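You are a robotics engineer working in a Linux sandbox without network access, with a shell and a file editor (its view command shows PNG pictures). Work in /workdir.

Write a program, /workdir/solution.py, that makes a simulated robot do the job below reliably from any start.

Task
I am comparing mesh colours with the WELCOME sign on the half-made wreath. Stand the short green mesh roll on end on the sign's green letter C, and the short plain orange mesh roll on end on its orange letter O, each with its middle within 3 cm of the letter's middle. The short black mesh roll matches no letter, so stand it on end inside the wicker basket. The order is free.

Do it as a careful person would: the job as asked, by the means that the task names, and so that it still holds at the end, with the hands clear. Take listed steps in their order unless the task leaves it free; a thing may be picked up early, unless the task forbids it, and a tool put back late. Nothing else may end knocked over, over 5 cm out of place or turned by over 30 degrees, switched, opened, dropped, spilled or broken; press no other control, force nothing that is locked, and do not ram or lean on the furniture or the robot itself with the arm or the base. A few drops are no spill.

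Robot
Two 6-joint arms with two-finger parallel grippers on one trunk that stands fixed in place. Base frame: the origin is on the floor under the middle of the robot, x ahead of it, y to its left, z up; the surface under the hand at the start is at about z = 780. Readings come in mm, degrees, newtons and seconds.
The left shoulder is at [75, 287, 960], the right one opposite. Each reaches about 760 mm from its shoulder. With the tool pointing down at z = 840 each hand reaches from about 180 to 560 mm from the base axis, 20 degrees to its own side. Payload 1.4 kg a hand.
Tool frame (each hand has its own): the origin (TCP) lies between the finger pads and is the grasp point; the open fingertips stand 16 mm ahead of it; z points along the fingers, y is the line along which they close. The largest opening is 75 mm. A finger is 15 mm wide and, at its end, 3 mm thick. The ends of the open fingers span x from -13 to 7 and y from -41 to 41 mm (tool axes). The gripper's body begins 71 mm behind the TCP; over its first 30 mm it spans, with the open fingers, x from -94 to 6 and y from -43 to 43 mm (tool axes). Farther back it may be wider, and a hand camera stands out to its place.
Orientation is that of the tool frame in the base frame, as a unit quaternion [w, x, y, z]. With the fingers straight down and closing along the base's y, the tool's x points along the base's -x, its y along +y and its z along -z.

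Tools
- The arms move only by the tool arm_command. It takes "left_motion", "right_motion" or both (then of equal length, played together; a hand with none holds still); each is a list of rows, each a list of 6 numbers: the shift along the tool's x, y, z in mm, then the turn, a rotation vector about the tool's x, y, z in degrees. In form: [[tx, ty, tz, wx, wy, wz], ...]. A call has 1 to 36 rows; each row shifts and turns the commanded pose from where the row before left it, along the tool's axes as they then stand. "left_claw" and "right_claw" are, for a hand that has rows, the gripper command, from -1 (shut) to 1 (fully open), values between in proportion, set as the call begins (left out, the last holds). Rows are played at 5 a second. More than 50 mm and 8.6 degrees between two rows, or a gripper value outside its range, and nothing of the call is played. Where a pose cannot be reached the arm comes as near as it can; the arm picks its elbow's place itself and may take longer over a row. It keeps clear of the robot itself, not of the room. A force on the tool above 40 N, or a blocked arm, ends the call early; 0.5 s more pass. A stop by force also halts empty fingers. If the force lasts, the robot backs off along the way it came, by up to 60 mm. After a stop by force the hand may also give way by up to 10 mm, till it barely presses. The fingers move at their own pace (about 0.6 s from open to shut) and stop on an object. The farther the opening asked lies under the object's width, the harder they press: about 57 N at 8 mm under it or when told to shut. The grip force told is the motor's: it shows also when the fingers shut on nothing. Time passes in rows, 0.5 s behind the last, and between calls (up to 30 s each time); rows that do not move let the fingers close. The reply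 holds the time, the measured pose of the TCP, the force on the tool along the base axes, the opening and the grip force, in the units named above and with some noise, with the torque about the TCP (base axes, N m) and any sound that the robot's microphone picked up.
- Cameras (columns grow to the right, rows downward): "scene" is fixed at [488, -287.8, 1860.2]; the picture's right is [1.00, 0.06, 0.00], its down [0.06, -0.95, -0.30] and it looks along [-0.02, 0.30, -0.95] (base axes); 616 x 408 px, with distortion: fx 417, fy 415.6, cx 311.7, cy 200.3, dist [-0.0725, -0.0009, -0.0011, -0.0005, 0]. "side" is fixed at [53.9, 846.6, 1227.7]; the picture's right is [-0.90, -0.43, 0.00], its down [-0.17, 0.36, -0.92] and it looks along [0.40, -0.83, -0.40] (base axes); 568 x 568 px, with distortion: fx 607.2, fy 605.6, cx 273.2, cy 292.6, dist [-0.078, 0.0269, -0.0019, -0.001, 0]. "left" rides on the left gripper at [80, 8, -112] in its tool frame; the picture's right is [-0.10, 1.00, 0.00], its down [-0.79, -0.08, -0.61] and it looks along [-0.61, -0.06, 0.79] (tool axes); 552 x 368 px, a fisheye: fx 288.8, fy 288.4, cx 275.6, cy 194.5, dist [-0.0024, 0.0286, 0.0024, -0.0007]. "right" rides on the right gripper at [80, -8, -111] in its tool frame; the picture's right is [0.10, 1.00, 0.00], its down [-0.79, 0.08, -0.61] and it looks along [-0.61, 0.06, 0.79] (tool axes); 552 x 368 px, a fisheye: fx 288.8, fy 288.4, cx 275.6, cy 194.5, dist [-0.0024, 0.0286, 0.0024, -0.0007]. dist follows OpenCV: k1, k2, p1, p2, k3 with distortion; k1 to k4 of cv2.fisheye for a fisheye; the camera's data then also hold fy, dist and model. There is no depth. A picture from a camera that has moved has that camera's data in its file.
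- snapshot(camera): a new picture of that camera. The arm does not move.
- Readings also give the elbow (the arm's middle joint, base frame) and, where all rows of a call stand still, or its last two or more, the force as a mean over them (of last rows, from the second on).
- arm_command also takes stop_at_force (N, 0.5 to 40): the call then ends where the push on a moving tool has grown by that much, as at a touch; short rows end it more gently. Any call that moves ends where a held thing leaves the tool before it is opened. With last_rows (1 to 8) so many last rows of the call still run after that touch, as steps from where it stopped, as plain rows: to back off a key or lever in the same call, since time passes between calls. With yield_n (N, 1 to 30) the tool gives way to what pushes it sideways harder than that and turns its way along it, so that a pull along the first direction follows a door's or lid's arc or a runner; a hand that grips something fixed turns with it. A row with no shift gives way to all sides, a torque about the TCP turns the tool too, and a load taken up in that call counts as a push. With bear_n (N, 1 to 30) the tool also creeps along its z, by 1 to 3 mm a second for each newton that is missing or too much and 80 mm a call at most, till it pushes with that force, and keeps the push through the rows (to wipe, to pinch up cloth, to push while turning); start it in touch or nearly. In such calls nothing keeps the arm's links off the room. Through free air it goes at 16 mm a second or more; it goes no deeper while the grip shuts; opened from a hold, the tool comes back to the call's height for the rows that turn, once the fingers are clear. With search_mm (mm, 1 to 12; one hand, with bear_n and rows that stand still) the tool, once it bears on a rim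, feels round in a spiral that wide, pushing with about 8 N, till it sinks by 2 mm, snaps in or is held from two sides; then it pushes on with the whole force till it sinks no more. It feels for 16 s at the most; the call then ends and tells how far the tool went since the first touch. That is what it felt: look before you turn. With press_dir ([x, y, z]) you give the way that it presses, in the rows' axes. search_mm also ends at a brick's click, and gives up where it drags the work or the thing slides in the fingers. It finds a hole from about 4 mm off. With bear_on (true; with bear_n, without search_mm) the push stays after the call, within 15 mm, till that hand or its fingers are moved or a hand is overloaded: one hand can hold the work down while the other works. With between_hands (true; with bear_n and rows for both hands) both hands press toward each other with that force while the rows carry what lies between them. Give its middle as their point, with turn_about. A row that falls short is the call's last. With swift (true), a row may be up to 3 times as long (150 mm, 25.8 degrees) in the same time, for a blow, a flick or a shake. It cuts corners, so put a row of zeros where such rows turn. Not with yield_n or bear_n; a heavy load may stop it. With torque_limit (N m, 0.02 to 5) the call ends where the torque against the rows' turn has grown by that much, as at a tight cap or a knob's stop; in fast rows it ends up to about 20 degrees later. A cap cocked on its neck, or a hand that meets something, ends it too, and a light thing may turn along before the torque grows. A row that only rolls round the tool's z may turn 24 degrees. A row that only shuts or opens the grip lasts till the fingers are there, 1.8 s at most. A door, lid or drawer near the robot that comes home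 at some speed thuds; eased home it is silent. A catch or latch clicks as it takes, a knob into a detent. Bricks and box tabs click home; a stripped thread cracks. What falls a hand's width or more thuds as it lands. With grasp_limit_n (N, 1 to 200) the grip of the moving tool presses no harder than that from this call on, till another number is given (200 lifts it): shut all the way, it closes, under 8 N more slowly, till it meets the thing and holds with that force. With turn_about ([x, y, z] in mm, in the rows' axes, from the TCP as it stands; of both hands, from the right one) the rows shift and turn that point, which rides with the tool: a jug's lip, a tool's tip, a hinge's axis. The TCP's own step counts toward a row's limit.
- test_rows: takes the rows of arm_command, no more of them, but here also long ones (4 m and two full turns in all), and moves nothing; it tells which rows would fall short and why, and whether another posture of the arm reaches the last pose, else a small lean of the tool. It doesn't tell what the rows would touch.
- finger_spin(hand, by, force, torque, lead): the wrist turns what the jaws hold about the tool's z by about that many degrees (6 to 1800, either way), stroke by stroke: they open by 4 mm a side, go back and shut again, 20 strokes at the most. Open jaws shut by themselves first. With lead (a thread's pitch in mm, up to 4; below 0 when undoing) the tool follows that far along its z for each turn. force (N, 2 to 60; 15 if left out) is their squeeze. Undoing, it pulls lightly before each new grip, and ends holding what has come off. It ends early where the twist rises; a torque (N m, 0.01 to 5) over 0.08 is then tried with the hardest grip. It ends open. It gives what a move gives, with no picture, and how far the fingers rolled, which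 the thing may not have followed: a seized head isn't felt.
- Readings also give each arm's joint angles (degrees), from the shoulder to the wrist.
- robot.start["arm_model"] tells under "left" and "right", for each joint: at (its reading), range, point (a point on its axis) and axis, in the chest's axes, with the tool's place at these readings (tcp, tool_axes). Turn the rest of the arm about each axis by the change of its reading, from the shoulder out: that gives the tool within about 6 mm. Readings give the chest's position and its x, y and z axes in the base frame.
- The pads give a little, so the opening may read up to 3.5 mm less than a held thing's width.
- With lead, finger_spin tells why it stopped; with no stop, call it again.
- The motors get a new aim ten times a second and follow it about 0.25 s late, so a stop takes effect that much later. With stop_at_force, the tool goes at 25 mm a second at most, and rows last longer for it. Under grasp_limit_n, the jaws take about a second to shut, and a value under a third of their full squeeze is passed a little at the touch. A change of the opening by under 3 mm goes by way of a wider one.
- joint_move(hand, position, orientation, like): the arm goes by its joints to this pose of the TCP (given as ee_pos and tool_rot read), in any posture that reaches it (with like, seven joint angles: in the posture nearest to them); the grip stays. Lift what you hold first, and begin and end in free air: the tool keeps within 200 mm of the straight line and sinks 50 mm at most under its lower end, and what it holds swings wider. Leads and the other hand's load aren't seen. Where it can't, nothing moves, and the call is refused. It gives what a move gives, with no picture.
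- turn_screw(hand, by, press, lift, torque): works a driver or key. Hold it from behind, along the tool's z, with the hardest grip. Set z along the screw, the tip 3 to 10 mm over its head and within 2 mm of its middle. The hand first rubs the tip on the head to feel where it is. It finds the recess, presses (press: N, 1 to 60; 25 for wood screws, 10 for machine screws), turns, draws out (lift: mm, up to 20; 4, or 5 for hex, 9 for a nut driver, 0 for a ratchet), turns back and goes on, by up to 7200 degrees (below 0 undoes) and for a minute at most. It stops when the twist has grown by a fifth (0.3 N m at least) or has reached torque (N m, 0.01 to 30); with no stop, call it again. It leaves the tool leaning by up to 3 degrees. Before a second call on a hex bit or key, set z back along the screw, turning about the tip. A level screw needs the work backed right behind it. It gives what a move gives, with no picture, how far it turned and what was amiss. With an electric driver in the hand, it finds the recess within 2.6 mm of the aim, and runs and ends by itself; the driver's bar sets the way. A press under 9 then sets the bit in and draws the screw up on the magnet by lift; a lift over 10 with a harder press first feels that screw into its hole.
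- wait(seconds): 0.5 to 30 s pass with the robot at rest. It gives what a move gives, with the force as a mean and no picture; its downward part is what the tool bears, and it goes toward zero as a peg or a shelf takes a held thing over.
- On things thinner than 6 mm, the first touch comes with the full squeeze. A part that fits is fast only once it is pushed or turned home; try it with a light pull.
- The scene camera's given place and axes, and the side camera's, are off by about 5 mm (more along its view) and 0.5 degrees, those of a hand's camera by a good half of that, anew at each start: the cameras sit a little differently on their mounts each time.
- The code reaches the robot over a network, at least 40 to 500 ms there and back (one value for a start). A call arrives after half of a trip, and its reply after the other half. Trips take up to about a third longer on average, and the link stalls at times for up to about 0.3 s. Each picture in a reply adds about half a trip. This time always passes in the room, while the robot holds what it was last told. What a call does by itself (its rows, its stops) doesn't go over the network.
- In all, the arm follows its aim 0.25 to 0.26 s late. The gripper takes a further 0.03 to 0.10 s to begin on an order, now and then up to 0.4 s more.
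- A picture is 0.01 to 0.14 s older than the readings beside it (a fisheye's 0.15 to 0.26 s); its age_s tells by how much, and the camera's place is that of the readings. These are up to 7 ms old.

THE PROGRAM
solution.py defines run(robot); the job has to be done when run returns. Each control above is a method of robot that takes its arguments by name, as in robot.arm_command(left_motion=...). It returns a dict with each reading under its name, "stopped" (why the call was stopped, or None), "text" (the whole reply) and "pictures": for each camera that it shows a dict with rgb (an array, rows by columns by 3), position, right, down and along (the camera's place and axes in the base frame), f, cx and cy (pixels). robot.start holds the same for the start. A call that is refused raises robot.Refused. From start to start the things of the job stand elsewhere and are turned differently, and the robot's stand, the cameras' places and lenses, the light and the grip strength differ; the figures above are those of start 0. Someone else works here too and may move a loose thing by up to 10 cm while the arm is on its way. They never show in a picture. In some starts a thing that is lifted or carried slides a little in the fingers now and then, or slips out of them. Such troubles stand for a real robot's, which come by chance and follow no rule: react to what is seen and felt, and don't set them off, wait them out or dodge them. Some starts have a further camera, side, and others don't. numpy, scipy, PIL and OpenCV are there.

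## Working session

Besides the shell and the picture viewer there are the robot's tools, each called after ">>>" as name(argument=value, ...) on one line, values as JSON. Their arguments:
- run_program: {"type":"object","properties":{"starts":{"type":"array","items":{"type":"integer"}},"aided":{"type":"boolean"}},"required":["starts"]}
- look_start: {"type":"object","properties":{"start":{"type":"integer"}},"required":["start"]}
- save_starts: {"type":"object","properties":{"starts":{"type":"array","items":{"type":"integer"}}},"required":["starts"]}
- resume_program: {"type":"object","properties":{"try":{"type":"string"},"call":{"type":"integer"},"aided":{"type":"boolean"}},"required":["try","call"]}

Start 0 reads:
time_s: 0.0
left_ee_pos: [260.4, 76.4, 1025.0]
left_tool_rot: [-0.001, 0.002, 1.0, -0.005]
left_contact_force: [-1.4, 0.9, 0.3]
left_moment: [0.01, 0.02, -0.02]
left_gripper_width: 75.1
left_grasp_force: 0.0
left_joint angles: [42.2, 13.8, 0.0, 78.9, 87.1, 89.5, 42.0]
left_elbow: [120.9, 243.9, 1216.2]
right_ee_pos: [305.8, -300.3, 1024.6]
right_tool_rot: [0.0, 0.001, 1.0, 0.004]
right_contact_force: [-0.9, -0.2, -0.4]
right_moment: [0.02, -0.02, -0.02]
right_gripper_width: 75.1
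right_grasp_force: 0.1
right_joint angles: [-0.3, 4.5, 0.0, 89.7, 85.7, 89.6, -0.2]
right_elbow: [101.0, -300.1, 1222.9]
chest position: [0.0, 0.0, 960.0]
chest axes: [[1.0, 0.0, 0.0], [0.0, 1.0, 0.0], [0.0, 0.0, 1.0]]
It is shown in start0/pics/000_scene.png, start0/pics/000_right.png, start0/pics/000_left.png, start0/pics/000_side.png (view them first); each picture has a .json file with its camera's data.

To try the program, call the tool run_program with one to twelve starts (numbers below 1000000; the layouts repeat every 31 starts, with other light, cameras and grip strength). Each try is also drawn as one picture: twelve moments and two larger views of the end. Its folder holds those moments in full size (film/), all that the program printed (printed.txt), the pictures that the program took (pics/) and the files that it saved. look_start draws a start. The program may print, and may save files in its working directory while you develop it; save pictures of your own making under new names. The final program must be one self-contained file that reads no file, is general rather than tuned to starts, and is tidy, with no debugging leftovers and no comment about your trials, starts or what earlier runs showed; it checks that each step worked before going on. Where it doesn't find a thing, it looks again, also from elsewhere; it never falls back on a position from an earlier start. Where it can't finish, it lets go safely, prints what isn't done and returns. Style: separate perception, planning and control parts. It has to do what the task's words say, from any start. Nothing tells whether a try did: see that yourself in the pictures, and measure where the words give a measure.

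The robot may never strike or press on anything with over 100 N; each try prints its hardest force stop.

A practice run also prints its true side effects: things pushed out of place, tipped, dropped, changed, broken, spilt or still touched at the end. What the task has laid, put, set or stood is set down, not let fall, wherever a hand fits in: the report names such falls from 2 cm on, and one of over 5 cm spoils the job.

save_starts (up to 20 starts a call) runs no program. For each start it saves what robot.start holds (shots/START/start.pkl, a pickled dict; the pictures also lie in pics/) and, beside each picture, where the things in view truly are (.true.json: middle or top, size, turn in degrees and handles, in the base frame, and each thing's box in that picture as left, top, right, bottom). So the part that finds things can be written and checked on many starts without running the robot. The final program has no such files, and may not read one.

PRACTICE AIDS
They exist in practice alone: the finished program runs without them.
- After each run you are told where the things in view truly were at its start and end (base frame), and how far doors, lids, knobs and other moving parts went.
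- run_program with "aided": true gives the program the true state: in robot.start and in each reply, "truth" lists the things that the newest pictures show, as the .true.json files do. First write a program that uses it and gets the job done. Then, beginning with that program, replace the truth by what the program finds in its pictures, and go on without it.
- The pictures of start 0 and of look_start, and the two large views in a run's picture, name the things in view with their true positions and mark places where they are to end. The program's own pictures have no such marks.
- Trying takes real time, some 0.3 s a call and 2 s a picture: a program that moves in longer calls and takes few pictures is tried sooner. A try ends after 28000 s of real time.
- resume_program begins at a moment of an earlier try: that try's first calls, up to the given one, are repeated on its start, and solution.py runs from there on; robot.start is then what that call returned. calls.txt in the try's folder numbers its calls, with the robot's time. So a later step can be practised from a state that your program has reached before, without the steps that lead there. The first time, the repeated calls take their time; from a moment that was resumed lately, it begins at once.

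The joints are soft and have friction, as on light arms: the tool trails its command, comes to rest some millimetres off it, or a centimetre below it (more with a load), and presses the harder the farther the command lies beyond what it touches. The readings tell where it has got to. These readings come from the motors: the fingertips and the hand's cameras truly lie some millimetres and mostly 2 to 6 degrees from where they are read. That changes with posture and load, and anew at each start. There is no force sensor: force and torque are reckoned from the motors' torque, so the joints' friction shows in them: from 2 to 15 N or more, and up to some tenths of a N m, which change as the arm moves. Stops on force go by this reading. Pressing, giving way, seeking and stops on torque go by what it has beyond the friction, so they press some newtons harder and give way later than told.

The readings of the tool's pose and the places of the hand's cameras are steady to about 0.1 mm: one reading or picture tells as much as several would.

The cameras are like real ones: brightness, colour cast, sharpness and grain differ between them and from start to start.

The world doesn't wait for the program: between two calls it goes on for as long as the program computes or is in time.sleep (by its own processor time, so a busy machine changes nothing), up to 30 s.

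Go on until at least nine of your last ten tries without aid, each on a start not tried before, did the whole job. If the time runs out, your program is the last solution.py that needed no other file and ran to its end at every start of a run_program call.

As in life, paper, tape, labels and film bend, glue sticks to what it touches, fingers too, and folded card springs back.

```bash
cd /workdir; ls -laR . | head -50; cat start0/pics/*.json; nproc; python3 -V; pip list 2>/dev/null
```

```text
.:
total 16
drwxr-xr-x  4 agent agent 4096 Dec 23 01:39 .
drwxr-xr-x 22 root  root  4096 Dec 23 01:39 ..
drwxr-xr-x  2 agent agent 4096 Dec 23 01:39 pics
drwxr-xr-x  3 agent agent 4096 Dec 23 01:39 start0

./pics:
total 8
drwxr-xr-x 2 agent agent 4096 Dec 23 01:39 .
drwxr-xr-x 4 agent agent 4096 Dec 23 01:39 ..

./start0:
total 12
drwxr-xr-x 3 agent agent 4096 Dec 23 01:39 .
drwxr-xr-x 4 agent agent 4096 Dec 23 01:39 ..
drwxr-xr-x 2 agent agent 4096 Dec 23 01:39 pics

./start0/pics:
total 1492
drwxr-xr-x 2 agent agent   4096 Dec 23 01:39 .
drwxr-xr-x 3 agent agent   4096 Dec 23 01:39 ..
-rw-r--r-- 1 agent agent    273 Jan  1  1970 000_left.json
-rw-r--r-- 1 agent agent 302163 Jan  1  1970 000_left.png
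-rw-r--r-- 1 agent agent    271 Jan  1  1970 000_right.json
-rw-r--r-- 1 agent agent 292574 Jan  1  1970 000_right.png
-rw-r--r-- 1 agent agent    275 Jan  1  1970 000_scene.json
-rw-r--r-- 1 agent agent 443235 Jan  1  1970 000_scene.png
-rw-r--r-- 1 agent agent    274 Jan  1  1970 000_side.json
-rw-r--r-- 1 agent agent 456419 Jan  1  1970 000_side.png
{"position": [180.8, 85.7, 1136.4], "right": [0.1013, 0.9948, -0.0101], "down": [0.789, -0.0742, 0.6098], "along": [0.6059, -0.0698, -0.7924], "f": 288.8, "cx": 275.6, "cy": 194.5, "fy": 288.4, "dist": [-0.0024, 0.0286, 0.0024, -0.0007], "model": "fisheye", "age_s": 0.162}{"position": [226.1, -309.3, 1136.1], "right": [-0.096, 0.9954, 0.008], "down": [0.7875, 0.0711, 0.6121], "along": [0.6088, 0.065, -0.7907], "f": 288.8, "cx": 275.6, "cy": 194.5, "fy": 288.4, "dist": [-0.0024, 0.0286, 0.0024, -0.0007], "model": "fisheye", "age_s": 0.201}{"position": [488.0, -287.8, 1860.2], "right": [0.998, 0.0634, 0.0], "down": [0.0606, -0.953, -0.2969], "along": [-0.0188, 0.2963, -0.9549], "f": 417.0, "cx": 311.7, "cy": 200.3, "fy": 415.6, "dist": [-0.0725, -0.0009, -0.0011, -0.0005, 0], "model": "radial", "age_s": 0.022}{"position": [53.9, 846.6, 1227.7], "right": [-0.9011, -0.4336, 0.0], "down": [-0.1731, 0.3596, -0.9169], "along": [0.3976, -0.8262, -0.3991], "f": 607.2, "cx": 273.2, "cy": 292.6, "fy": 605.6, "dist": [-0.078, 0.0269, -0.0019, -0.001, 0], "model": "radial", "age_s": 0.019}2
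Python 3.13.15
```

View /workdir/start0/pics/000_scene.png

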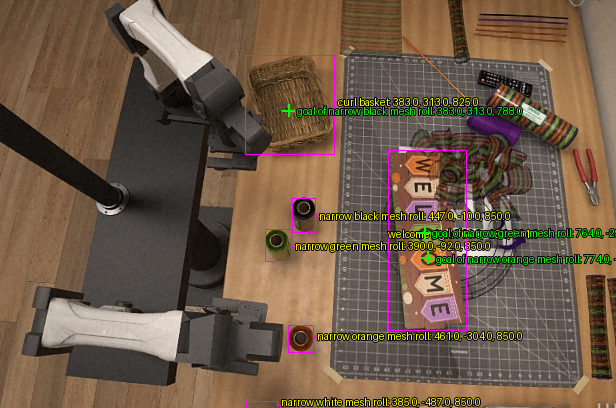

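View /workdir/start0/pics/000_right.png

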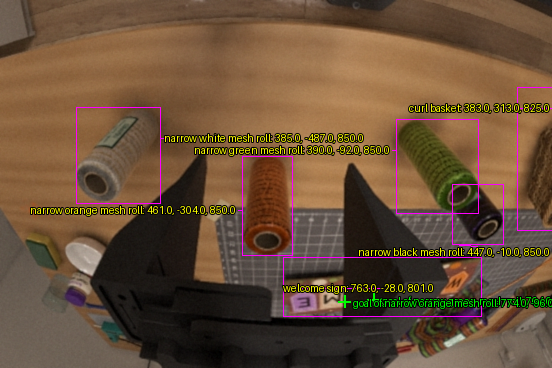

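View /workdir/start0/pics/000_left.png

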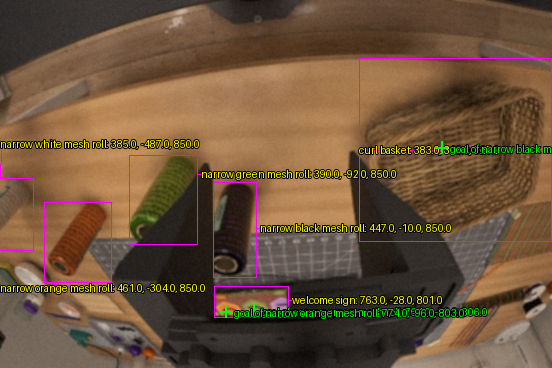

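View /workdir/start0/pics/000_side.png

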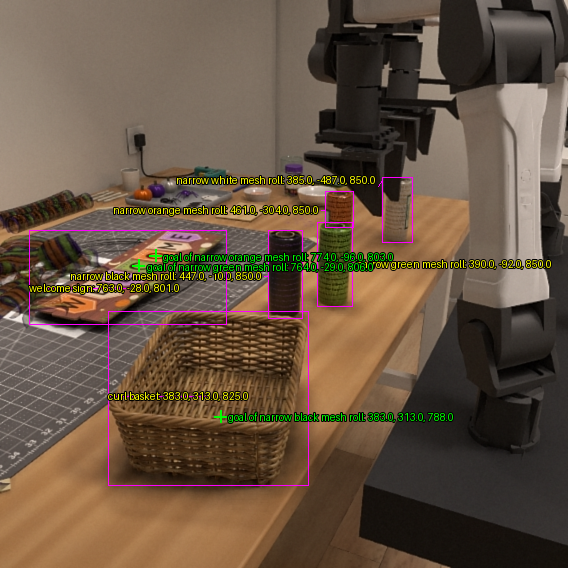

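>>> save_starts(starts=[0,1,2,3,4,5,6,7,8,9,10,11,12,13,14,15,16,17,18,19])

```text
shots/0: start.pkl, pics/000_scene.true.json, pics/000_right.true.json, pics/000_left.true.json, pics/000_side.true.json
shots/1: start.pkl, pics/000_scene.true.json, pics/000_right.true.json, pics/000_left.true.json, pics/000_side.true.json
shots/2: start.pkl, pics/000_scene.true.json, pics/000_right.true.json, pics/000_left.true.json, pics/000_side.true.json
shots/3: start.pkl, pics/000_scene.true.json, pics/000_right.true.json, pics/000_left.true.json, pics/000_side.true.json
shots/4: start.pkl, pics/000_scene.true.json, pics/000_right.true.json, pics/000_left.true.json, pics/000_side.true.json
shots/5: start.pkl, pics/000_scene.true.json, pics/000_right.true.json, pics/000_left.true.json, pics/000_side.true.json
shots/6: start.pkl, pics/000_scene.true.json, pics/000_right.true.json, pics/000_left.true.json, pics/000_side.true.json
shots/7: start.pkl, pics/000_scene.true.json, pics/000_right.true.json, pics/000_left.true.json, pics/000_side.true.json
shots/8: start.pkl, pics/000_scene.true.json, pics/000_right.true.json, pics/000_left.true.json, pics/000_side.true.json
shots/9: start.pkl, pics/000_scene.true.json, pics/000_right.true.json, pics/000_left.true.json, pics/000_side.true.json
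shots/10: start.pkl, pics/000_scene.true.json, pics/000_right.true.json, pics/000_left.true.json, pics/000_side.true.json
shots/11: start.pkl, pics/000_scene.true.json, pics/000_right.true.json, pics/000_left.true.json, pics/000_side.true.json
shots/12: start.pkl, pics/000_scene.true.json, pics/000_right.true.json, pics/000_left.true.json, pics/000_side.true.json
shots/13: start.pkl, pics/000_scene.true.json, pics/000_right.true.json, pics/000_left.true.json, pics/000_side.true.json
shots/14: start.pkl, pics/000_scene.true.json, pics/000_right.true.json, pics/000_left.true.json, pics/000_side.true.json
shots/15: start.pkl, pics/000_scene.true.json, pics/000_right.true.json, pics/000_left.true.json, pics/000_side.true.json
shots/16: start.pkl, pics/000_scene.true.json, pics/000_right.true.json, pics/000_left.true.json, pics/000_side.true.json
shots/17: start.pkl, pics/000_scene.true.json, pics/000_right.true.json, pics/000_left.true.json, pics/000_side.true.json
shots/18: start.pkl, pics/000_scene.true.json, pics/000_right.true.json, pics/000_left.true.json, pics/000_side.true.json
shots/19: start.pkl, pics/000_scene.true.json, pics/000_right.true.json, pics/000_left.true.json, pics/000_side.true.json
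```

```bash
cd /workdir; ls -R shots/0; cat shots/0/pics/000_scene.true.json; echo; cat shots/0/pics/000_side.true.json; python3 -c "
import pickle
s=pickle.load(open('shots/0/start.pkl','rb'))
for k,v in s.items():
    if k=='pictures':
        for c,p in v.items(): print(c,{a:(b if a!='rgb' else b.shape) for a,b in p.items()})
    else: print(k,repr(v))
import cv2,scipy,numpy,PIL
print(cv2.__version__,scipy.__version__,numpy.__version__,PIL.__version__)
"; python3 -c "import matplotlib"; python3 -c "import sklearn"; python3 -c "import torch"; free -g; which gcc g++
```

```text
shots/0:
pics
start.pkl

shots/0/pics:
000_left.json
000_left.png
000_left.true.json
000_right.json
000_right.png
000_right.true.json
000_scene.json
000_scene.png
000_scene.true.json
000_side.json
000_side.png
000_side.true.json
{"time_s": 0.0, "things": [{"name": "narrow black mesh roll", "centre": [447.0, -10.0, 850.0], "size": [55.0, 55.0, 140.0], "yaw": -52.0, "tilt": 0, "foot_top_z": [780.0, 920.0], "box": [292, 198, 315, 232]}, {"name": "basket", "top": [383.0, 313.0, 788.0], "size": [202.0, 142.0], "yaw": 109.0}, {"name": "narrow green mesh roll", "centre": [390.0, -92.0, 850.0], "size": [55.0, 55.0, 140.0], "yaw": 89.0, "tilt": 0, "foot_top_z": [780.0, 920.0], "box": [265, 229, 291, 261]}, {"name": "welcome sign", "centre": [763.0, -28.0, 801.0], "size": [477.0, 151.0, 3.0], "yaw": -84.0, "tilt": 0, "foot_top_z": [800.0, 803.0], "box": [388, 150, 466, 330]}, {"name": "narrow orange mesh roll", "centre": [461.0, -304.0, 850.0], "size": [55.0, 55.0, 140.0], "yaw": 127.0, "tilt": 0, "foot_top_z": [780.0, 920.0], "box": [288, 325, 313, 352]}, {"name": "sign face", "top": [775.0, -149.0, 803.0], "size": [180.0, 120.0], "yaw": -85.0}, {"name": "narrow white mesh roll", "centre": [385.0, -487.0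, 850.0], "size": [55.0, 55.0, 140.0], "yaw": -90.0, "tilt": 0, "foot_top_z": [780.0, 920.0], "box": [246, 401, 277, 421]}, {"name": "curl basket", "centre": [383.0, 313.0, 825.0], "size": [260.0, 200.0, 90.0], "yaw": 109.0, "tilt": 0, "foot_top_z": [780.0, 870.0], "box": [245, 55, 334, 154]}]}
{"time_s": 0.0, "things": [{"name": "narrow black mesh roll", "centre": [447.0, -10.0, 850.0], "size": [55.0, 55.0, 140.0], "yaw": -52.0, "tilt": 0, "foot_top_z": [780.0, 920.0], "box": [268, 230, 302, 318]}, {"name": "basket", "top": [383.0, 313.0, 788.0], "size": [202.0, 142.0], "yaw": 109.0}, {"name": "narrow green mesh roll", "centre": [390.0, -92.0, 850.0], "size": [55.0, 55.0, 140.0], "yaw": 89.0, "tilt": 0, "foot_top_z": [780.0, 920.0], "box": [317, 222, 352, 306]}, {"name": "welcome sign", "centre": [763.0, -28.0, 801.0], "size": [477.0, 151.0, 3.0], "yaw": -84.0, "tilt": 0, "foot_top_z": [800.0, 803.0], "box": [29, 230, 226, 324]}, {"name": "narrow orange mesh roll", "centre": [461.0, -304.0, 850.0], "size": [55.0, 55.0, 140.0], "yaw": 127.0, "tilt": 0, "foot_top_z": [780.0, 920.0], "box": [325, 191, 353, 227]}, {"name": "sign face", "top": [775.0, -149.0, 803.0], "size": [180.0, 120.0], "yaw": -85.0}, {"name": "narrow white mesh roll", "centre": [385.0, -487.0, 850.0], "size": [55.0, 55.0, 140.0], "yaw": -90.0, "tilt": 0, "foot_top_z": [780.0, 920.0], "box": [382, 177, 412, 242]}, {"name": "curl basket", "centre": [383.0, 313.0, 825.0], "size": [260.0, 200.0, 90.0], "yaw": 109.0, "tilt": 0, "foot_top_z": [780.0, 870.0], "box": [108, 311, 308, 485]}]}stopped None
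text 'time_s: 0.0\nleft_ee_pos: [260.4, 76.4, 1025.0]\nleft_tool_rot: [-0.001, 0.002, 1.0, -0.005]\nleft_contact_force: [-1.4, 0.9, 0.3]\nleft_moment: [0.01, 0.02, -0.02]\nleft_gripper_width: 75.1\nleft_grasp_force: 0.0\nleft_joint angles: [42.2, 13.8, 0.0, 78.9, 87.1, 89.5, 42.0]\nleft_elbow: [120.9, 243.9, 1216.2]\nright_ee_pos: [305.8, -300.3, 1024.6]\nright_tool_rot: [0.0, 0.001, 1.0, 0.004]\nright_contact_force: [-0.9, -0.2, -0.4]\nright_moment: [0.02, -0.02, -0.02]\nright_gripper_width: 75.1\nright_grasp_force: 0.1\nright_joint angles: [-0.3, 4.5, 0.0, 89.7, 85.7, 89.6, -0.2]\nright_elbow: [101.0, -300.1, 1222.9]\nchest position: [0.0, 0.0, 960.0]\nchest axes: [[1.0, 0.0, 0.0], [0.0, 1.0, 0.0], [0.0, 0.0, 1.0]]'
time_s 0.0
left_ee_pos [260.4, 76.4, 1025.0]
left_tool_rot [-0.001, 0.002, 1.0, -0.005]
left_contact_force [-1.4, 0.9, 0.3]
left_moment [0.01, 0.02, -0.02]
left_gripper_width 75.1
left_grasp_force 0.0
left_joint angles [42.2, 13.8, 0.0, 78.9, 87.1, 89.5, 42.0]
left_elbow [120.9, 243.9, 1216.2]
right_ee_pos [305.8, -300.3, 1024.6]
right_tool_rot [0.0, 0.001, 1.0, 0.004]
right_contact_force [-0.9, -0.2, -0.4]
right_moment [0.02, -0.02, -0.02]
right_gripper_width 75.1
right_grasp_force 0.1
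right_joint angles [-0.3, 4.5, 0.0, 89.7, 85.7, 89.6, -0.2]
right_elbow [101.0, -300.1, 1222.9]
chest position [0.0, 0.0, 960.0]
chest axes [[1.0, 0.0, 0.0], [0.0, 1.0, 0.0], [0.0, 0.0, 1.0]]
scene {'position': array([ 488. , -287.8, 1860.2]), 'right': array([0.998 , 0.0634, 0.    ]), 'down': array([ 0.0606, -0.953 , -0.2969]), 'along': array([-0.0188,  0.2963, -0.9549]), 'f': 417.0, 'cx': 311.7, 'cy': 200.3, 'fy': 415.6, 'dist': array([-0.0725, -0.0009, -0.0011, -0.0005,  0.    ]), 'model': 'radial', 'age_s': 0.022, 'rgb': (408, 616, 3)}
right {'position': array([ 226.1, -309.3, 1136.1]), 'right': array([-0.096 ,  0.9954,  0.008 ]), 'down': array([0.7875, 0.0711, 0.6121]), 'along': array([ 0.6088,  0.065 , -0.7907]), 'f': 288.8, 'cx': 275.6, 'cy': 194.5, 'fy': 288.4, 'dist': array([-0.0024,  0.0286,  0.0024, -0.0007]), 'model': 'fisheye', 'age_s': 0.201, 'rgb': (368, 552, 3)}
left {'position': array([ 180.8,   85.7, 1136.4]), 'right': array([ 0.1013,  0.9948, -0.0101]), 'down': array([ 0.789 , -0.0742,  0.6098]), 'along': array([ 0.6059, -0.0698, -0.7924]), 'f': 288.8, 'cx': 275.6, 'cy': 194.5, 'fy': 288.4, 'dist': array([-0.0024,  0.0286,  0.0024, -0.0007]), 'model': 'fisheye', 'age_s': 0.162, 'rgb': (368, 552, 3)}
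side {'position': array([  53.9,  846.6, 1227.7]), 'right': array([-0.9011, -0.4336,  0.    ]), 'down': array([-0.1731,  0.3596, -0.9169]), 'along': array([ 0.3976, -0.8262, -0.3991]), 'f': 607.2, 'cx': 273.2, 'cy': 292.6, 'fy': 605.6, 'dist': array([-0.078 ,  0.0269, -0.0019, -0.001 ,  0.    ]), 'model': 'radial', 'age_s': 0.019, 'rgb': (568, 568, 3)}
arm_model {'left': {'at': [42.21, 13.77, 0.0, 78.85, 87.1, 89.49, 41.99], 'range': [[-148.0, 173.0], [-88.0, 118.0], [0.0, 0.0], [2.0, 175.0], [-88.0, 88.0], [2.0, 178.0], [-118.0, 118.0]], 'point': [[60.0, 300.0, -40.9], [74.8, 286.5, 0.0], [74.8, 286.5, 0.0], [121.3, 244.3, 256.4], [304.6, 78.0, 305.1], [334.2, 51.3, 231.3], [304.8, 77.5, 195.8]], 'axis': [[0.0, 0.0, -1.0], [0.6719, 0.7407, 0.0], [0.0, 0.0, 0.0], [0.6719, 0.7407, 0.0], [0.6719, 0.7407, 0.0], [0.7407, -0.6719, 0.0049], [0.0023, 0.0099, 0.9999]], 'slides': [False, False, False, False, False, False, False], 'tcp': [260.5, 76.4, 65.0], 'tool_axes': [[-1.0, 0.0039, 0.0023], [0.0039, 0.9999, -0.0099], [-0.0023, -0.0099, -0.9999]]}, 'right': {'at': [-0.31, 4.53, 0.0, 89.72, 85.74, 89.57, -0.22], 'range': [[-148.0, 173.0], [-88.0, 118.0], [0.0, 0.0], [2.0, 175.0], [-88.0, 88.0], [2.0, 178.0], [-118.0, 118.0]], 'point': [[60.0, -300.0, -40.9], [80.0, -300.1, 0.0], [80.0, -300.1, 0.0], [100.8, -300.2, 263.2], [349.6, -301.5, 304.9], [389.1, -301.8, 230.9], [349.6, -301.3, 195.6]], 'axis': [[0.0, 0.0, 1.0], [0.0054, 1.0, 0.0], [0.0, 0.0, 0.0], [0.0054, 1.0, 0.0], [0.0054, 1.0, 0.0], [-1.0, 0.0054, -0.0003], [0.0004, 0.0075, -1.0]], 'slides': [False, False, False, False, False, False, False], 'tcp': [305.7, -300.3, 64.6], 'tool_axes': [[-1.0, 0.0016, -0.0003], [0.0016, 1.0, 0.0075], [0.0004, 0.0075, -1.0]]}}
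4.12.0 1.16.1 2.3.5 12.3.0
               total        used        free      shared  buff/cache   available
Mem:               3           0           3           0           0           3
Swap:              0           0           0Traceback (most recent call last):
  File "<string>", line 1, in <module>
    import matplotlib
ModuleNotFoundError: No module named 'matplotlib'
Traceback (most recent call last):
  File "<string>", line 1, in <module>
    import sklearn
ModuleNotFoundError: No module named 'sklearn'
Traceback (most recent call last):
  File "<string>", line 1, in <module>
    import torch
ModuleNotFoundError: No module named 'torch'
which: no gcc in (/usr/local/sbin:/usr/local/bin:/usr/sbin:/usr/bin:/sbin:/bin)
which: no g++ in (/usr/local/sbin:/usr/local/bin:/usr/sbin:/usr/bin:/sbin:/bin)
```

>>> save_starts(starts=[20,21,22,23,24,25,26,27,28,29,30,31,32,33,34,35,36,37,38,39])

```text
shots/20: start.pkl, pics/000_scene.true.json, pics/000_right.true.json, pics/000_left.true.json, pics/000_side.true.json
shots/21: start.pkl, pics/000_scene.true.json, pics/000_right.true.json, pics/000_left.true.json, pics/000_side.true.json
shots/22: start.pkl, pics/000_scene.true.json, pics/000_right.true.json, pics/000_left.true.json, pics/000_side.true.json
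shots/23: start.pkl, pics/000_scene.true.json, pics/000_right.true.json, pics/000_left.true.json, pics/000_side.true.json
shots/24: start.pkl, pics/000_scene.true.json, pics/000_right.true.json, pics/000_left.true.json, pics/000_side.true.json
shots/25: start.pkl, pics/000_scene.true.json, pics/000_right.true.json, pics/000_left.true.json, pics/000_side.true.json
shots/26: start.pkl, pics/000_scene.true.json, pics/000_right.true.json, pics/000_left.true.json, pics/000_side.true.json
shots/27: start.pkl, pics/000_scene.true.json, pics/000_right.true.json, pics/000_left.true.json, pics/000_side.true.json
shots/28: start.pkl, pics/000_scene.true.json, pics/000_right.true.json, pics/000_left.true.json, pics/000_side.true.json
shots/29: start.pkl, pics/000_scene.true.json, pics/000_right.true.json, pics/000_left.true.json, pics/000_side.true.json
shots/30: start.pkl, pics/000_scene.true.json, pics/000_right.true.json, pics/000_left.true.json, pics/000_side.true.json
shots/31: start.pkl, pics/000_scene.true.json, pics/000_right.true.json, pics/000_left.true.json, pics/000_side.true.json
shots/32: start.pkl, pics/000_scene.true.json, pics/000_right.true.json, pics/000_left.true.json, pics/000_side.true.json
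shots/33: start.pkl, pics/000_scene.true.json, pics/000_right.true.json, pics/000_left.true.json, pics/000_side.true.json
start 34: the simulator could not run this start; take another
shots/35: start.pkl, pics/000_scene.true.json, pics/000_right.true.json, pics/000_left.true.json, pics/000_side.true.json
shots/36: start.pkl, pics/000_scene.true.json, pics/000_right.true.json, pics/000_left.true.json, pics/000_side.true.json
shots/37: start.pkl, pics/000_scene.true.json, pics/000_right.true.json, pics/000_left.true.json, pics/000_side.true.json
shots/38: start.pkl, pics/000_scene.true.json, pics/000_right.true.json, pics/000_left.true.json, pics/000_side.true.json
shots/39: start.pkl, pics/000_scene.true.json, pics/000_right.true.json, pics/000_left.true.json, pics/000_side.true.json
```

```bash
cd /workdir; mkdir -p dev out; cat > dev/common.py <<'E'
import pickle, json, glob, os, numpy as np, cv2
def load(s):
    return pickle.load(open(f'/workdir/shots/{s}/start.pkl','rb'))
def truth(s):
    T={}
    for f in glob.glob(f'/workdir/shots/{s}/pics/*.true.json'):
        for t in json.load(open(f))['things']: T[t['name']]=t
    return T
def starts():
    return sorted(int(d) for d in os.listdir('/workdir/shots'))
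def save(name,rgb):
    cv2.imwrite('/workdir/out/'+name,np.ascontiguousarray(rgb[...,::-1]) if rgb.ndim==3 else rgb)
def grid(ims,cols):
    h=max(i.shape[0] for i in ims); w=max(i.shape[1] for i in ims)
    rows=(len(ims)+cols-1)//cols
    G=np.zeros((rows*h,cols*w,3),np.uint8)
    for k,i in enumerate(ims):
        if i.ndim==2: i=np.dstack([i]*3)
        G[k//cols*h:k//cols*h+i.shape[0],k%cols*w:k%cols*w+i.shape[1]]=i
    return G
E
cd dev; python3 -c "
from common import *
for s in starts():
    S=load(s);T=truth(s)
    print(s,list(S['pictures']),S['pictures']['scene']['position'],S['pictures']['scene']['rgb'].shape,S['pictures']['scene']['f'],S['pictures']['left']['rgb'].shape,S['pictures']['left']['f'],S['pictures']['left']['model'],S['chest position'],S['left_ee_pos'],S['right_ee_pos'])
    for n in sorted(T):
        t=T[n]; print('    ',n,t.get('centre',t.get('top')),t['size'],t['yaw'],t.get('tilt'))
" | head -150
```

```text
0 ['scene', 'right', 'left', 'side'] [ 488.  -287.8 1860.2] (408, 616, 3) 417.0 (368, 552, 3) 288.8 fisheye [0.0, 0.0, 960.0] [260.4, 76.4, 1025.0] [305.8, -300.3, 1024.6]
     basket [383.0, 313.0, 788.0] [202.0, 142.0] 109.0 None
     curl basket [383.0, 313.0, 825.0] [260.0, 200.0, 90.0] 109.0 0
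     narrow black mesh roll [447.0, -10.0, 850.0] [55.0, 55.0, 140.0] -52.0 0
     narrow green mesh roll [390.0, -92.0, 850.0] [55.0, 55.0, 140.0] 89.0 0
     narrow orange mesh roll [461.0, -304.0, 850.0] [55.0, 55.0, 140.0] 127.0 0
     narrow white mesh roll [385.0, -487.0, 850.0] [55.0, 55.0, 140.0] -90.0 0
     sign face [775.0, -149.0, 803.0] [180.0, 120.0] -85.0 None
     welcome sign [763.0, -28.0, 801.0] [477.0, 151.0, 3.0] -84.0 0
1 ['scene', 'right', 'left', 'side'] [ 554.7 -290.2 1917.3] (408, 616, 3) 419.0 (368, 552, 3) 288.8 fisheye [0.0, -0.0, 960.0] [258.9, 84.0, 1003.7] [280.7, -180.4, 1002.9]
     basket [433.0, 166.0, 788.0] [202.0, 142.0] -16.0 None
     curl basket [433.0, 166.0, 825.0] [260.0, 200.0, 90.0] -16.0 0
     narrow black mesh roll [547.0, -23.0, 850.0] [55.0, 55.0, 140.0] 54.0 0
     narrow green mesh roll [422.0, -114.0, 850.0] [55.0, 55.0, 140.0] 13.0 0
     narrow orange mesh roll [344.0, -177.0, 850.0] [55.0, 55.0, 140.0] 104.0 0
     narrow white mesh roll [435.0, -496.0, 850.0] [55.0, 55.0, 140.0] -90.0 0
     sign face [824.0, -299.0, 803.0] [180.0, 120.0] -85.0 None
     welcome sign [813.0, -178.0, 801.0] [477.0, 151.0, 3.0] -84.0 0
2 ['scene', 'right', 'left', 'side'] [ 612.8 -211.3 2264.6] (408, 616, 3) 467.6 (368, 552, 3) 288.8 fisheye [0.0, 0.1, 960.0] [248.4, 115.8, 1024.1] [281.0, -435.5, 1001.6]
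     basket [403.0, 413.0, 788.0] [202.0, 142.0] 11.0 None
     curl basket [403.0, 413.0, 825.0] [260.0, 200.0, 90.0] 11.0 0
     narrow black mesh roll [444.0, -13.0, 850.0] [55.0, 55.0, 140.0] 67.0 0
     narrow green mesh roll [313.0, 92.0, 850.0] [55.0, 55.0, 140.0] 118.0 0
     narrow orange mesh roll [367.0, -170.0, 850.0] [55.0, 55.0, 140.0] -92.0 0
     narrow white mesh roll [385.0, -370.0, 850.0] [55.0, 55.0, 140.0] -90.0 0
     sign face [774.0, -49.0, 803.0] [180.0, 120.0] -85.0 None
     welcome sign [763.0, 72.0, 801.0] [477.0, 151.0, 3.0] -84.0 0
3 ['scene', 'right', 'left', 'side'] [ 567.5  -22.9 2013.9] (408, 616, 3) 393.0 (368, 552, 3) 288.8 fisheye [-0.1, 0.0, 959.8] [274.6, 444.5, 1002.8] [339.9, -202.5, 1004.0]
     basket [713.0, 222.0, 788.0] [202.0, 142.0] 160.0 None
     narrow black mesh roll [503.0, 150.0, 850.0] [55.0, 55.0, 140.0] -3.0 0
     narrow green mesh roll [553.0, -27.0, 850.0] [55.0, 55.0, 140.0] 98.0 0
     narrow orange mesh roll [347.0, -36.0, 850.0] [55.0, 55.0, 140.0] 137.0 0
     narrow white mesh roll [238.0, -238.0, 850.0] [55.0, 55.0, 140.0] -134.0 0
     sign face [654.0, -370.0, 803.0] [180.0, 120.0] -130.0 None
     welcome sign [732.0, -277.0, 801.0] [477.0, 151.0, 3.0] -129.0 0
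4 ['scene', 'right', 'left', 'side'] [ 1007.6 -1045.5  2070.5] (408, 616, 3) 522.2 (368, 552, 3) 288.8 fisheye [0.0, 0.1, 960.1] [317.4, 235.5, 1003.6] [258.9, -89.8, 1023.2]
     basket [422.0, 364.0, 789.0] [202.0, 142.0] 7.0 None
     curl basket [422.0, 364.0, 826.0] [260.0, 200.0, 90.0] 7.0 1
     narrow black mesh roll [441.0, 186.0, 850.0] [55.0, 55.0, 140.0] 52.0 0
     narrow green mesh roll [413.0, 1.0, 850.0] [55.0, 55.0, 140.0] 27.0 0
     narrow orange mesh roll [323.0, -183.0, 850.0] [55.0, 55.0, 140.0] -93.0 0
     narrow white mesh roll [324.0, -300.0, 850.0] [55.0, 55.0, 140.0] -90.0 0
     sign face [774.0, -49.0, 803.0] [180.0, 120.0] -85.0 None
     welcome sign [763.0, 72.0, 801.0] [477.0, 151.0, 3.0] -84.0 0
5 ['scene', 'right', 'left', 'side'] [ 470.1   45.9 2027.7] (408, 616, 3) 390.0 (368, 552, 3) 288.8 fisheye [-0.1, 0.1, 960.1] [322.3, 226.8, 1003.1] [267.4, -57.2, 1002.8]
     basket [218.0, 659.0, 788.0] [202.0, 142.0] 119.0 None
     narrow black mesh roll [404.0, 194.0, 850.0] [55.0, 55.0, 140.0] 162.0 0
     narrow green mesh roll [361.0, -11.0, 850.0] [55.0, 55.0, 140.0] -25.0 0
     narrow orange mesh roll [371.0, -123.0, 850.0] [55.0, 55.0, 140.0] 84.0 0
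     narrow white mesh roll [335.0, -401.0, 850.0] [55.0, 55.0, 140.0] -90.0 0
     sign face [724.0, -99.0, 803.0] [180.0, 120.0] -85.0 NoneTraceback (most recent call last):
  File "<string>", line 7, in <module>
    t=T[n]; print('    ',n,t.get('centre',t.get('top')),t['size'],t['yaw'],t.get('tilt'))
                                                        ~^^^^^^^^
KeyError: 'size'
```

```bash
cd /workdir/dev; cat ../shots/5/pics/000_scene.true.json; echo; python3 -c "
from common import *
for s in starts():
    S=load(s);T=truth(s)
    print(s,len(S['pictures']),S['pictures']['scene']['position'],S['pictures']['scene']['f'],S['left_ee_pos'],S['right_ee_pos'], S['pictures']['side']['position'] if 'side' in S['pictures'] else None)
    o=''
    for n in sorted(T):
        t=T[n]; c=t.get('centre',t.get('top'))
        if n in ('sign face','curl basket'): continue
        o+=' %s %s'%(n.replace('narrow ','').replace(' mesh roll',''),[int(x) for x in c] if c else t)
        if n in('basket','welcome sign'): o+=' yaw %s'%t.get('yaw')
    print('    ',o)
ims=[]
for s in starts():
    i=load(s)['pictures']['scene']['rgb'].copy(); cv2.putText(i,str(s),(5,25),0,0.9,(255,255,0),2); ims.append(i)
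for k in range(0,len(ims),9): save('scene%d.png'%(k//9),grid(ims[k:k+9],3))
" 
```

```text
{"time_s": 0.0, "things": [{"name": "narrow black mesh roll", "centre": [404.0, 194.0, 850.0], "size": [55.0, 55.0, 140.0], "yaw": 162.0, "tilt": 0, "foot_top_z": [780.0, 920.0], "box": [289, 174, 306, 196]}, {"name": "basket", "top": [218.0, 659.0, 788.0], "size": [202.0, 142.0], "yaw": 119.0}, {"name": "narrow green mesh roll", "centre": [361.0, -11.0, 850.0], "size": [55.0, 55.0, 140.0], "yaw": -25.0, "tilt": 0, "foot_top_z": [780.0, 920.0], "box": [264, 240, 285, 260]}, {"name": "welcome sign", "centre": [713.0, 22.0, 801.0], "size": [477.0, 151.0, 3.0], "yaw": -84.0, "tilt": 0, "foot_top_z": [800.0, 803.0], "box": [363, 176, 412, 329]}, {"name": "narrow orange mesh roll", "centre": [371.0, -123.0, 850.0], "size": [55.0, 55.0, 140.0], "yaw": 84.0, "tilt": 0, "foot_top_z": [780.0, 920.0], "box": [261, 276, 284, 300]}, {"name": "sign face", "top": [724.0, -99.0, 803.0], "size": [180.0, 120.0], "yaw": -85.0}, {"name": "narrow white mesh roll", "centre": [335.0, -401.0, 850.0], "size": [55.0, 55.0, 140.0], "yaw": -90.0, "tilt": 0, "foot_top_z": [780.0, 920.0], "box": [236, 362, 262, 397]}, {"name": "tied mesh curl", "centre": [727.0, 258.0, 824.0], "corners": [[777.0, 232.0, 833.0], [708.0, 318.0, 803.0], [670.0, 272.0, 812.0], [759.0, 214.0, 823.0]], "top_z": 836.0, "own_corners": [[708.0, 318.0, 803.0], [774.0, 231.0, 826.0], [759.0, 215.0, 824.0], [670.0, 272.0, 812.0]], "lies_open": 0.82, "box": [384, 159, 416, 192]}]}
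0 4 [ 488.  -287.8 1860.2] 417.0 [260.4, 76.4, 1025.0] [305.8, -300.3, 1024.6] [  53.9  846.6 1227.7]
      basket [383, 313, 788] yaw 109.0 black [447, -10, 850] green [390, -92, 850] orange [461, -304, 850] white [385, -487, 850] welcome sign [763, -28, 801] yaw -84.0
1 4 [ 554.7 -290.2 1917.3] 419.0 [258.9, 84.0, 1003.7] [280.7, -180.4, 1002.9] [ 647.6  864.3 1182.5]
      basket [433, 166, 788] yaw -16.0 black [547, -23, 850] green [422, -114, 850] orange [344, -177, 850] white [435, -496, 850] welcome sign [813, -178, 801] yaw -84.0
2 4 [ 612.8 -211.3 2264.6] 467.6 [248.4, 115.8, 1024.1] [281.0, -435.5, 1001.6] [ -85.1 1220.  1188.3]
      basket [403, 413, 788] yaw 11.0 black [444, -13, 850] green [313, 92, 850] orange [367, -170, 850] white [385, -370, 850] welcome sign [763, 72, 801] yaw -84.0
3 4 [ 567.5  -22.9 2013.9] 393.0 [274.6, 444.5, 1002.8] [339.9, -202.5, 1004.0] [ 862.  1021.1 1236.9]
      basket [713, 222, 788] yaw 160.0 black [503, 150, 850] green [553, -27, 850] orange [347, -36, 850] white [238, -238, 850] welcome sign [732, -277, 801] yaw -129.0
4 4 [ 1007.6 -1045.5  2070.5] 522.2 [317.4, 235.5, 1003.6] [258.9, -89.8, 1023.2] [1087.   794.4 1240.4]
      basket [422, 364, 789] yaw 7.0 black [441, 186, 850] green [413, 1, 850] orange [323, -183, 850] white [324, -300, 850] welcome sign [763, 72, 801] yaw -84.0
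5 4 [ 470.1   45.9 2027.7] 390.0 [322.3, 226.8, 1003.1] [267.4, -57.2, 1002.8] [1095.5 -567.3 1182.6]
      basket [218, 659, 788] yaw 119.0 black [404, 194, 850] green [361, -11, 850] orange [371, -123, 850] white [335, -401, 850] tied mesh curl [727, 258, 824] welcome sign [713, 22, 801] yaw -84.0
6 4 [ 385.8  106.9 2232.6] 522.2 [266.6, 54.7, 1004.4] [291.8, -161.2, 1003.5] [1024.5  652.2 1219.6]
      basket [392, 172, 788] yaw 150.0 black [466, -73, 850] green [320, -145, 850] orange [439, -339, 850] white [385, -505, 850] welcome sign [763, -28, 801] yaw -84.0
7 4 [ 474.6   10.6 1941.5] 390.7 [303.5, 136.1, 1003.2] [255.5, -97.9, 1003.1] [ 947.7  956.1 1203.7]
      basket [376, 377, 788] yaw -66.0 black [458, 41, 850] green [359, -10, 850] orange [354, -225, 850] white [385, -407, 850] welcome sign [763, 22, 801] yaw -84.0
8 4 [ 575.8  -32.2 1931.3] 358.6 [266.2, 66.7, 1003.1] [305.3, -131.8, 1003.4] [ 806.6  896.1 1304. ]
      basket [376, 251, 788] yaw 61.0 black [495, -29, 850] green [334, -33, 850] orange [446, -255, 850] white [385, -451, 850] welcome sign [763, -28, 801] yaw -84.0
9 4 [ 381.1  163.  1918.8] 407.7 [257.8, 464.0, 1000.2] [306.3, -300.0, 1001.5] [1109.   783.1 1236.1]
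      basket [692, 298, 788] yaw -102.0 bead jar [290, -651, 821] bead jar lid [290, -651, 859] black [490, 173, 850] green [489, -84, 851] orange [359, 32, 850] white [194, -209, 850] paint dish [407, -633, 793] plywood plaque [481, -509, 783] small bowl [269, -523, 801] sponge [170, -651, 796] welcome sign [802, -135, 801] yaw -129.0
10 4 [ 612.4 -289.6 1918. ] 376.3 [273.0, 19.2, 1004.2] [298.6, -255.8, 1002.6] [1066.4  683.4 1124.2]
      basket [425, 84, 788] yaw 127.0 black [363, -249, 850] green [464, -265, 850] orange [352, -372, 850] welcome sign [813, -178, 801] yaw -84.0
11 4 [ 454.6   79.7 1999.1] 392.6 [164.5, 535.3, 1001.8] [396.7, -297.6, 884.6] [ 304.  1241.4 1177.3]
      basket [332, 651, 788] yaw 97.0 black [413, 324, 850] green [295, 201, 850] orange [385, 108, 850] white [385, -122, 850] plywood plaque [800, -320, 783] small bowl [660, -480, 801] welcome sign [763, 172, 801] yaw -84.0
12 4 [ 505.5 -344.  2177.1] 522.2 [291.8, 162.0, 1003.0] [255.3, -96.8, 1003.0] [1140.3  675.6 1283. ]
      basket [425, 341, 788] yaw 75.0 black [349, 121, 850] green [419, -78, 850] orange [455, -248, 850] white [385, -359, 850] welcome sign [763, 72, 801] yaw -84.0
13 4 [ 135.5  105.1 1942.8] 414.7 [318.7, 228.3, 1002.5] [267.0, -59.1, 1003.1] [ 515.6 1156.8 1298. ]
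      basket [362, 459, 788] yaw -116.0 black [418, 39, 850] green [314, 115, 850] orange [337, 17, 850] white [385, -300, 850] welcome sign [763, 22, 801] yaw -84.0
14 4 [ 356.4 -292.1 2211.9] 522.2 [301.6, 142.9, 1003.4] [255.6, -90.3, 1002.8] [1183.4  782.  1257.8]
      basket [411, 380, 788] yaw 69.0 black [450, 112, 850] green [407, 21, 850] orange [444, -169, 850] white [332, -350, 850] welcome sign [763, 22, 801] yaw -84.0
15 4 [ 502.  -418.  2167.2] 522.2 [262.0, 79.3, 1003.6] [305.9, -131.6, 1003.3] [1199.4  595.  1285.4]
      basket [419, 244, 788] yaw -88.0 black [476, -10, 850] green [474, -110, 850] orange [307, -181, 850] white [354, -400, 850] welcome sign [763, -28, 801] yaw -84.0
16 4 [  688.4 -1440.7  2042. ] 522.2 [270.4, 39.3, 1004.1] [279.7, -182.2, 1003.1] [ 380.8 1220.2 1431.4]
      basket [438, 192, 788] yaw 135.0 black [532, -115, 850] green [356, -157, 850] orange [448, -216, 850] white [381, -550, 850] welcome sign [813, -178, 801] yaw -84.0
17 4 [ 552.9 -326.6 1870.4] 432.2 [267.1, 49.9, 1002.8] [232.8, -144.3, 1033.8] [ 855.7 -907.5 1115.3]
      basket [412, 153, 789] yaw -147.0 black [324, -66, 850] green [493, -195, 850] orange [430, -346, 850] welcome sign [763, -78, 801] yaw -84.0
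18 4 [ 596.1 -580.8 1698.1] 443.5 [268.7, 46.0, 1004.3] [286.6, -168.3, 1003.2] [ 102.3  736.6 1174.7]
      basket [364, 164, 788] yaw -97.0 black [480, -51, 850] green [417, -148, 850] orange [463, -350, 850] white [385, -514, 850] welcome sign [763, -28, 801] yaw -84.0
19 4 [ 511.6 -677.7 1761.6] 446.0 [305.9, 302.5, 1001.8] [255.5, -298.8, 1002.3] [ 759.3  789.1 1296.7]
      basket [362, 17, 788] yaw 4.0 flat striped mesh piece [612, 450, 782] black [396, -173, 850] green [493, -402, 850] orange [347, -474, 850] white [385, -703, 850] welcome sign [763, -228, 801] yaw -84.0
20 4 [ 633.3  -18.3 1919.3] 462.9 [266.8, 61.3, 1003.6] [283.8, -175.4, 1003.3] [ 931.  1169.7 1283. ]
      basket [405, 186, 788] yaw 123.0 black [413, -67, 850] green [404, -196, 850] orange [404, -301, 850] white [313, -500, 850] welcome sign [763, -128, 801] yaw -84.0
21 4 [ 610.3    5.9 1959.9] 499.6 [272.5, 25.7, 1004.4] [311.8, -240.9, 1003.3] [ 351.   890.9 1167.8]
      basket [461, 159, 789] yaw 23.0 black [340, -101, 850] green [386, -180, 850] orange [473, -262, 850] white [386, -550, 850] welcome sign [813, -178, 801] yaw -84.0
22 4 [ 915.6  706.  1431.7] 485.4 [268.5, 53.1, 1003.9] [323.5, -224.0, 1003.1] [1010. -890. 1222.]
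      basket [459, 229, 789] yaw 162.0 black [488, -83, 850] green [457, -179, 850] orange [360, -433, 850] white [367, -550, 850] welcome sign [813, -178, 801] yaw -84.0
23 4 [ 465.5  229.2 1983.9] 501.6 [327.1, 224.1, 1003.6] [264.5, -64.4, 1004.1] [ -58.8 1030.5 1216.5]
      basket [321, 468, 788] yaw 1.0 black [336, 142, 850] green [258, 110, 850] orange [410, -75, 850] white [335, -296, 850] tied mesh curl [727, 258, 824] welcome sign [713, 22, 801] yaw -84.0
24 4 [ 673.6 -252.4 2303.5] 522.2 [306.2, 300.3, 1027.9] [322.8, -349.9, 1027.4] [ -129.2 -1318.1  1234.2]
      basket [411, -124, 788] yaw -107.0 flat striped mesh piece [612, 350, 782] black [384, -331, 850] green [385, -438, 850] orange [306, -597, 850] welcome sign [763, -328, 801] yaw -84.0
25 4 [ 594.4 -102.7 1838.4] 400.5 [256.9, 95.5, 1002.8] [242.4, -130.4, 1036.2] [ 186.   805.9 1156.2]
      basket [429, 171, 789] yaw 176.0 black [482, -15, 850] green [492, -138, 850] orange [385, -202, 850] white [385, -432, 850] welcome sign [763, 22, 801] yaw -84.0
26 4 [1023.2  660.8 1459.1] 482.7 [280.7, 436.7, 1000.9] [303.9, -300.2, 1002.6] [ 991.5 -755.6 1168.5]
      basket [335, 270, 788] yaw -53.0 flat striped mesh piece [562, 600, 782] black [450, 49, 850] green [453, -116, 851] orange [431, -329, 850] white [367, -450, 850] welcome sign [713, -78, 801] yaw -84.0
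27 4 [ 592.     5.3 1987.5] 336.3 [311.6, 243.2, 1002.6] [268.8, -40.2, 1003.4] [1021.3  997.2 1339.1]
      basket [374, 496, 788] yaw 106.0 black [327, 129, 850] green [306, 54, 850] orange [384, -70, 850] white [385, -258, 850] welcome sign [763, 22, 801] yaw -84.0
28 4 [ 324.   -31.  1974.2] 363.6 [255.8, 93.0, 1003.1] [302.9, -140.9, 1003.1] [1162.5  623.1 1312.7]
      basket [441, 232, 789] yaw -78.0 black [357, 18, 850] green [287, -110, 850] orange [504, -170, 850] white [385, -402, 850] welcome sign [763, -128, 801] yaw -84.0
29 4 [ 297.2  339.6 1928. ] 353.7 [261.5, 330.9, 1002.5] [396.9, -302.8, 885.3] [1166.4 -545.6 1202.2]
      basket [419, 531, 788] yaw 46.0 black [346, 254, 850] green [528, 274, 850] orange [405, 48, 850] white [435, -208, 850] small bowl [710, -430, 801] sponge [730, -590, 796] welcome sign [813, 222, 801] yaw -84.0
30 4 [ 586.8  -26.  2000.9] 413.7 [274.6, 446.3, 1000.6] [280.0, -182.9, 1002.8] [1516.7  972.2 1271.4]
      basket [704, 245, 788] yaw 135.0 black [493, 86, 850] green [389, 64, 850] orange [343, -63, 850] white [414, -197, 850] welcome sign [732, -276, 801] yaw -129.0
31 4 [ 608.6   14.6 1913.2] 405.4 [307.5, 131.8, 1003.8] [305.5, -298.6, 1003.3] [ 1147.3 -1039.5  1293.5]
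      basket [382, 312, 788] yaw 109.0 black [447, -10, 850] green [390, -92, 850] orange [461, -304, 850] white [385, -487, 850] welcome sign [763, -28, 801] yaw -84.0
32 4 [ 693.6 -199.  2276.4] 454.4 [263.1, 71.6, 1004.2] [293.9, -155.5, 1002.6] [1024.4 -909.5 1143.9]
      basket [433, 166, 788] yaw -16.0 black [547, -23, 850] green [422, -114, 850] orange [344, -177, 850] white [435, -496, 850] welcome sign [813, -178, 801] yaw -84.0
33 4 [ 492.2 -180.  1922.1] 419.4 [293.3, 161.2, 1002.8] [281.0, -435.5, 1001.4] [1010.3  797.5 1230.5]
      basket [403, 413, 788] yaw 11.0 black [444, -13, 850] green [313, 92, 850] orange [367, -170, 850] white [385, -370, 850] welcome sign [763, 72, 801] yaw -84.0
35 4 [ 414.4  132.4 1898.7] 351.5 [238.1, 489.0, 1000.7] [267.5, -49.4, 1003.7] [1038.2 -620.1 1158.7]
      basket [422, 364, 789] yaw 7.0 black [441, 186, 850] green [413, 1, 850] orange [323, -183, 850] white [324, -300, 850] welcome sign [763, 72, 801] yaw -84.0
36 4 [ 620.8  -47.8 1988.4] 340.4 [324.4, 223.7, 1003.2] [262.5, -77.6, 1002.6] [ 603.  1263.6 1401.9]
      basket [218, 659, 788] yaw 119.0 black [404, 194, 850] green [361, -11, 850] orange [371, -123, 850] white [335, -401, 850] tied mesh curl [727, 258, 824] welcome sign [713, 22, 801] yaw -84.0
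37 4 [ 673.9 -170.5 1862.7] 378.0 [267.4, 51.7, 1004.6] [321.6, -228.1, 1003.7] [ 253.9 1516.2 1540.6]
      basket [392, 172, 788] yaw 150.0 black [466, -73, 850] green [320, -145, 850] orange [439, -339, 850] white [385, -505, 850] welcome sign [763, -28, 801] yaw -84.0
38 4 [ 271.6 -229.5 2232.7] 522.2 [301.6, 138.0, 1003.4] [306.9, -132.4, 1003.5] [1033.3  888.3 1246.2]
      basket [376, 377, 788] yaw -66.0 black [458, 41, 850] green [359, -10, 850] orange [354, -225, 850] white [385, -407, 850] welcome sign [763, 22, 801] yaw -84.0
39 4 [ 307.4  -23.4 1923.2] 396.0 [265.3, 68.7, 1003.3] [308.9, -127.2, 1003.0] [ 430.4  968.5 1274.4]
      basket [376, 251, 788] yaw 61.0 black [495, -29, 850] green [334, -33, 850] orange [446, -255, 850] white [385, -451, 850] welcome sign [763, -28, 801] yaw -84.0
```

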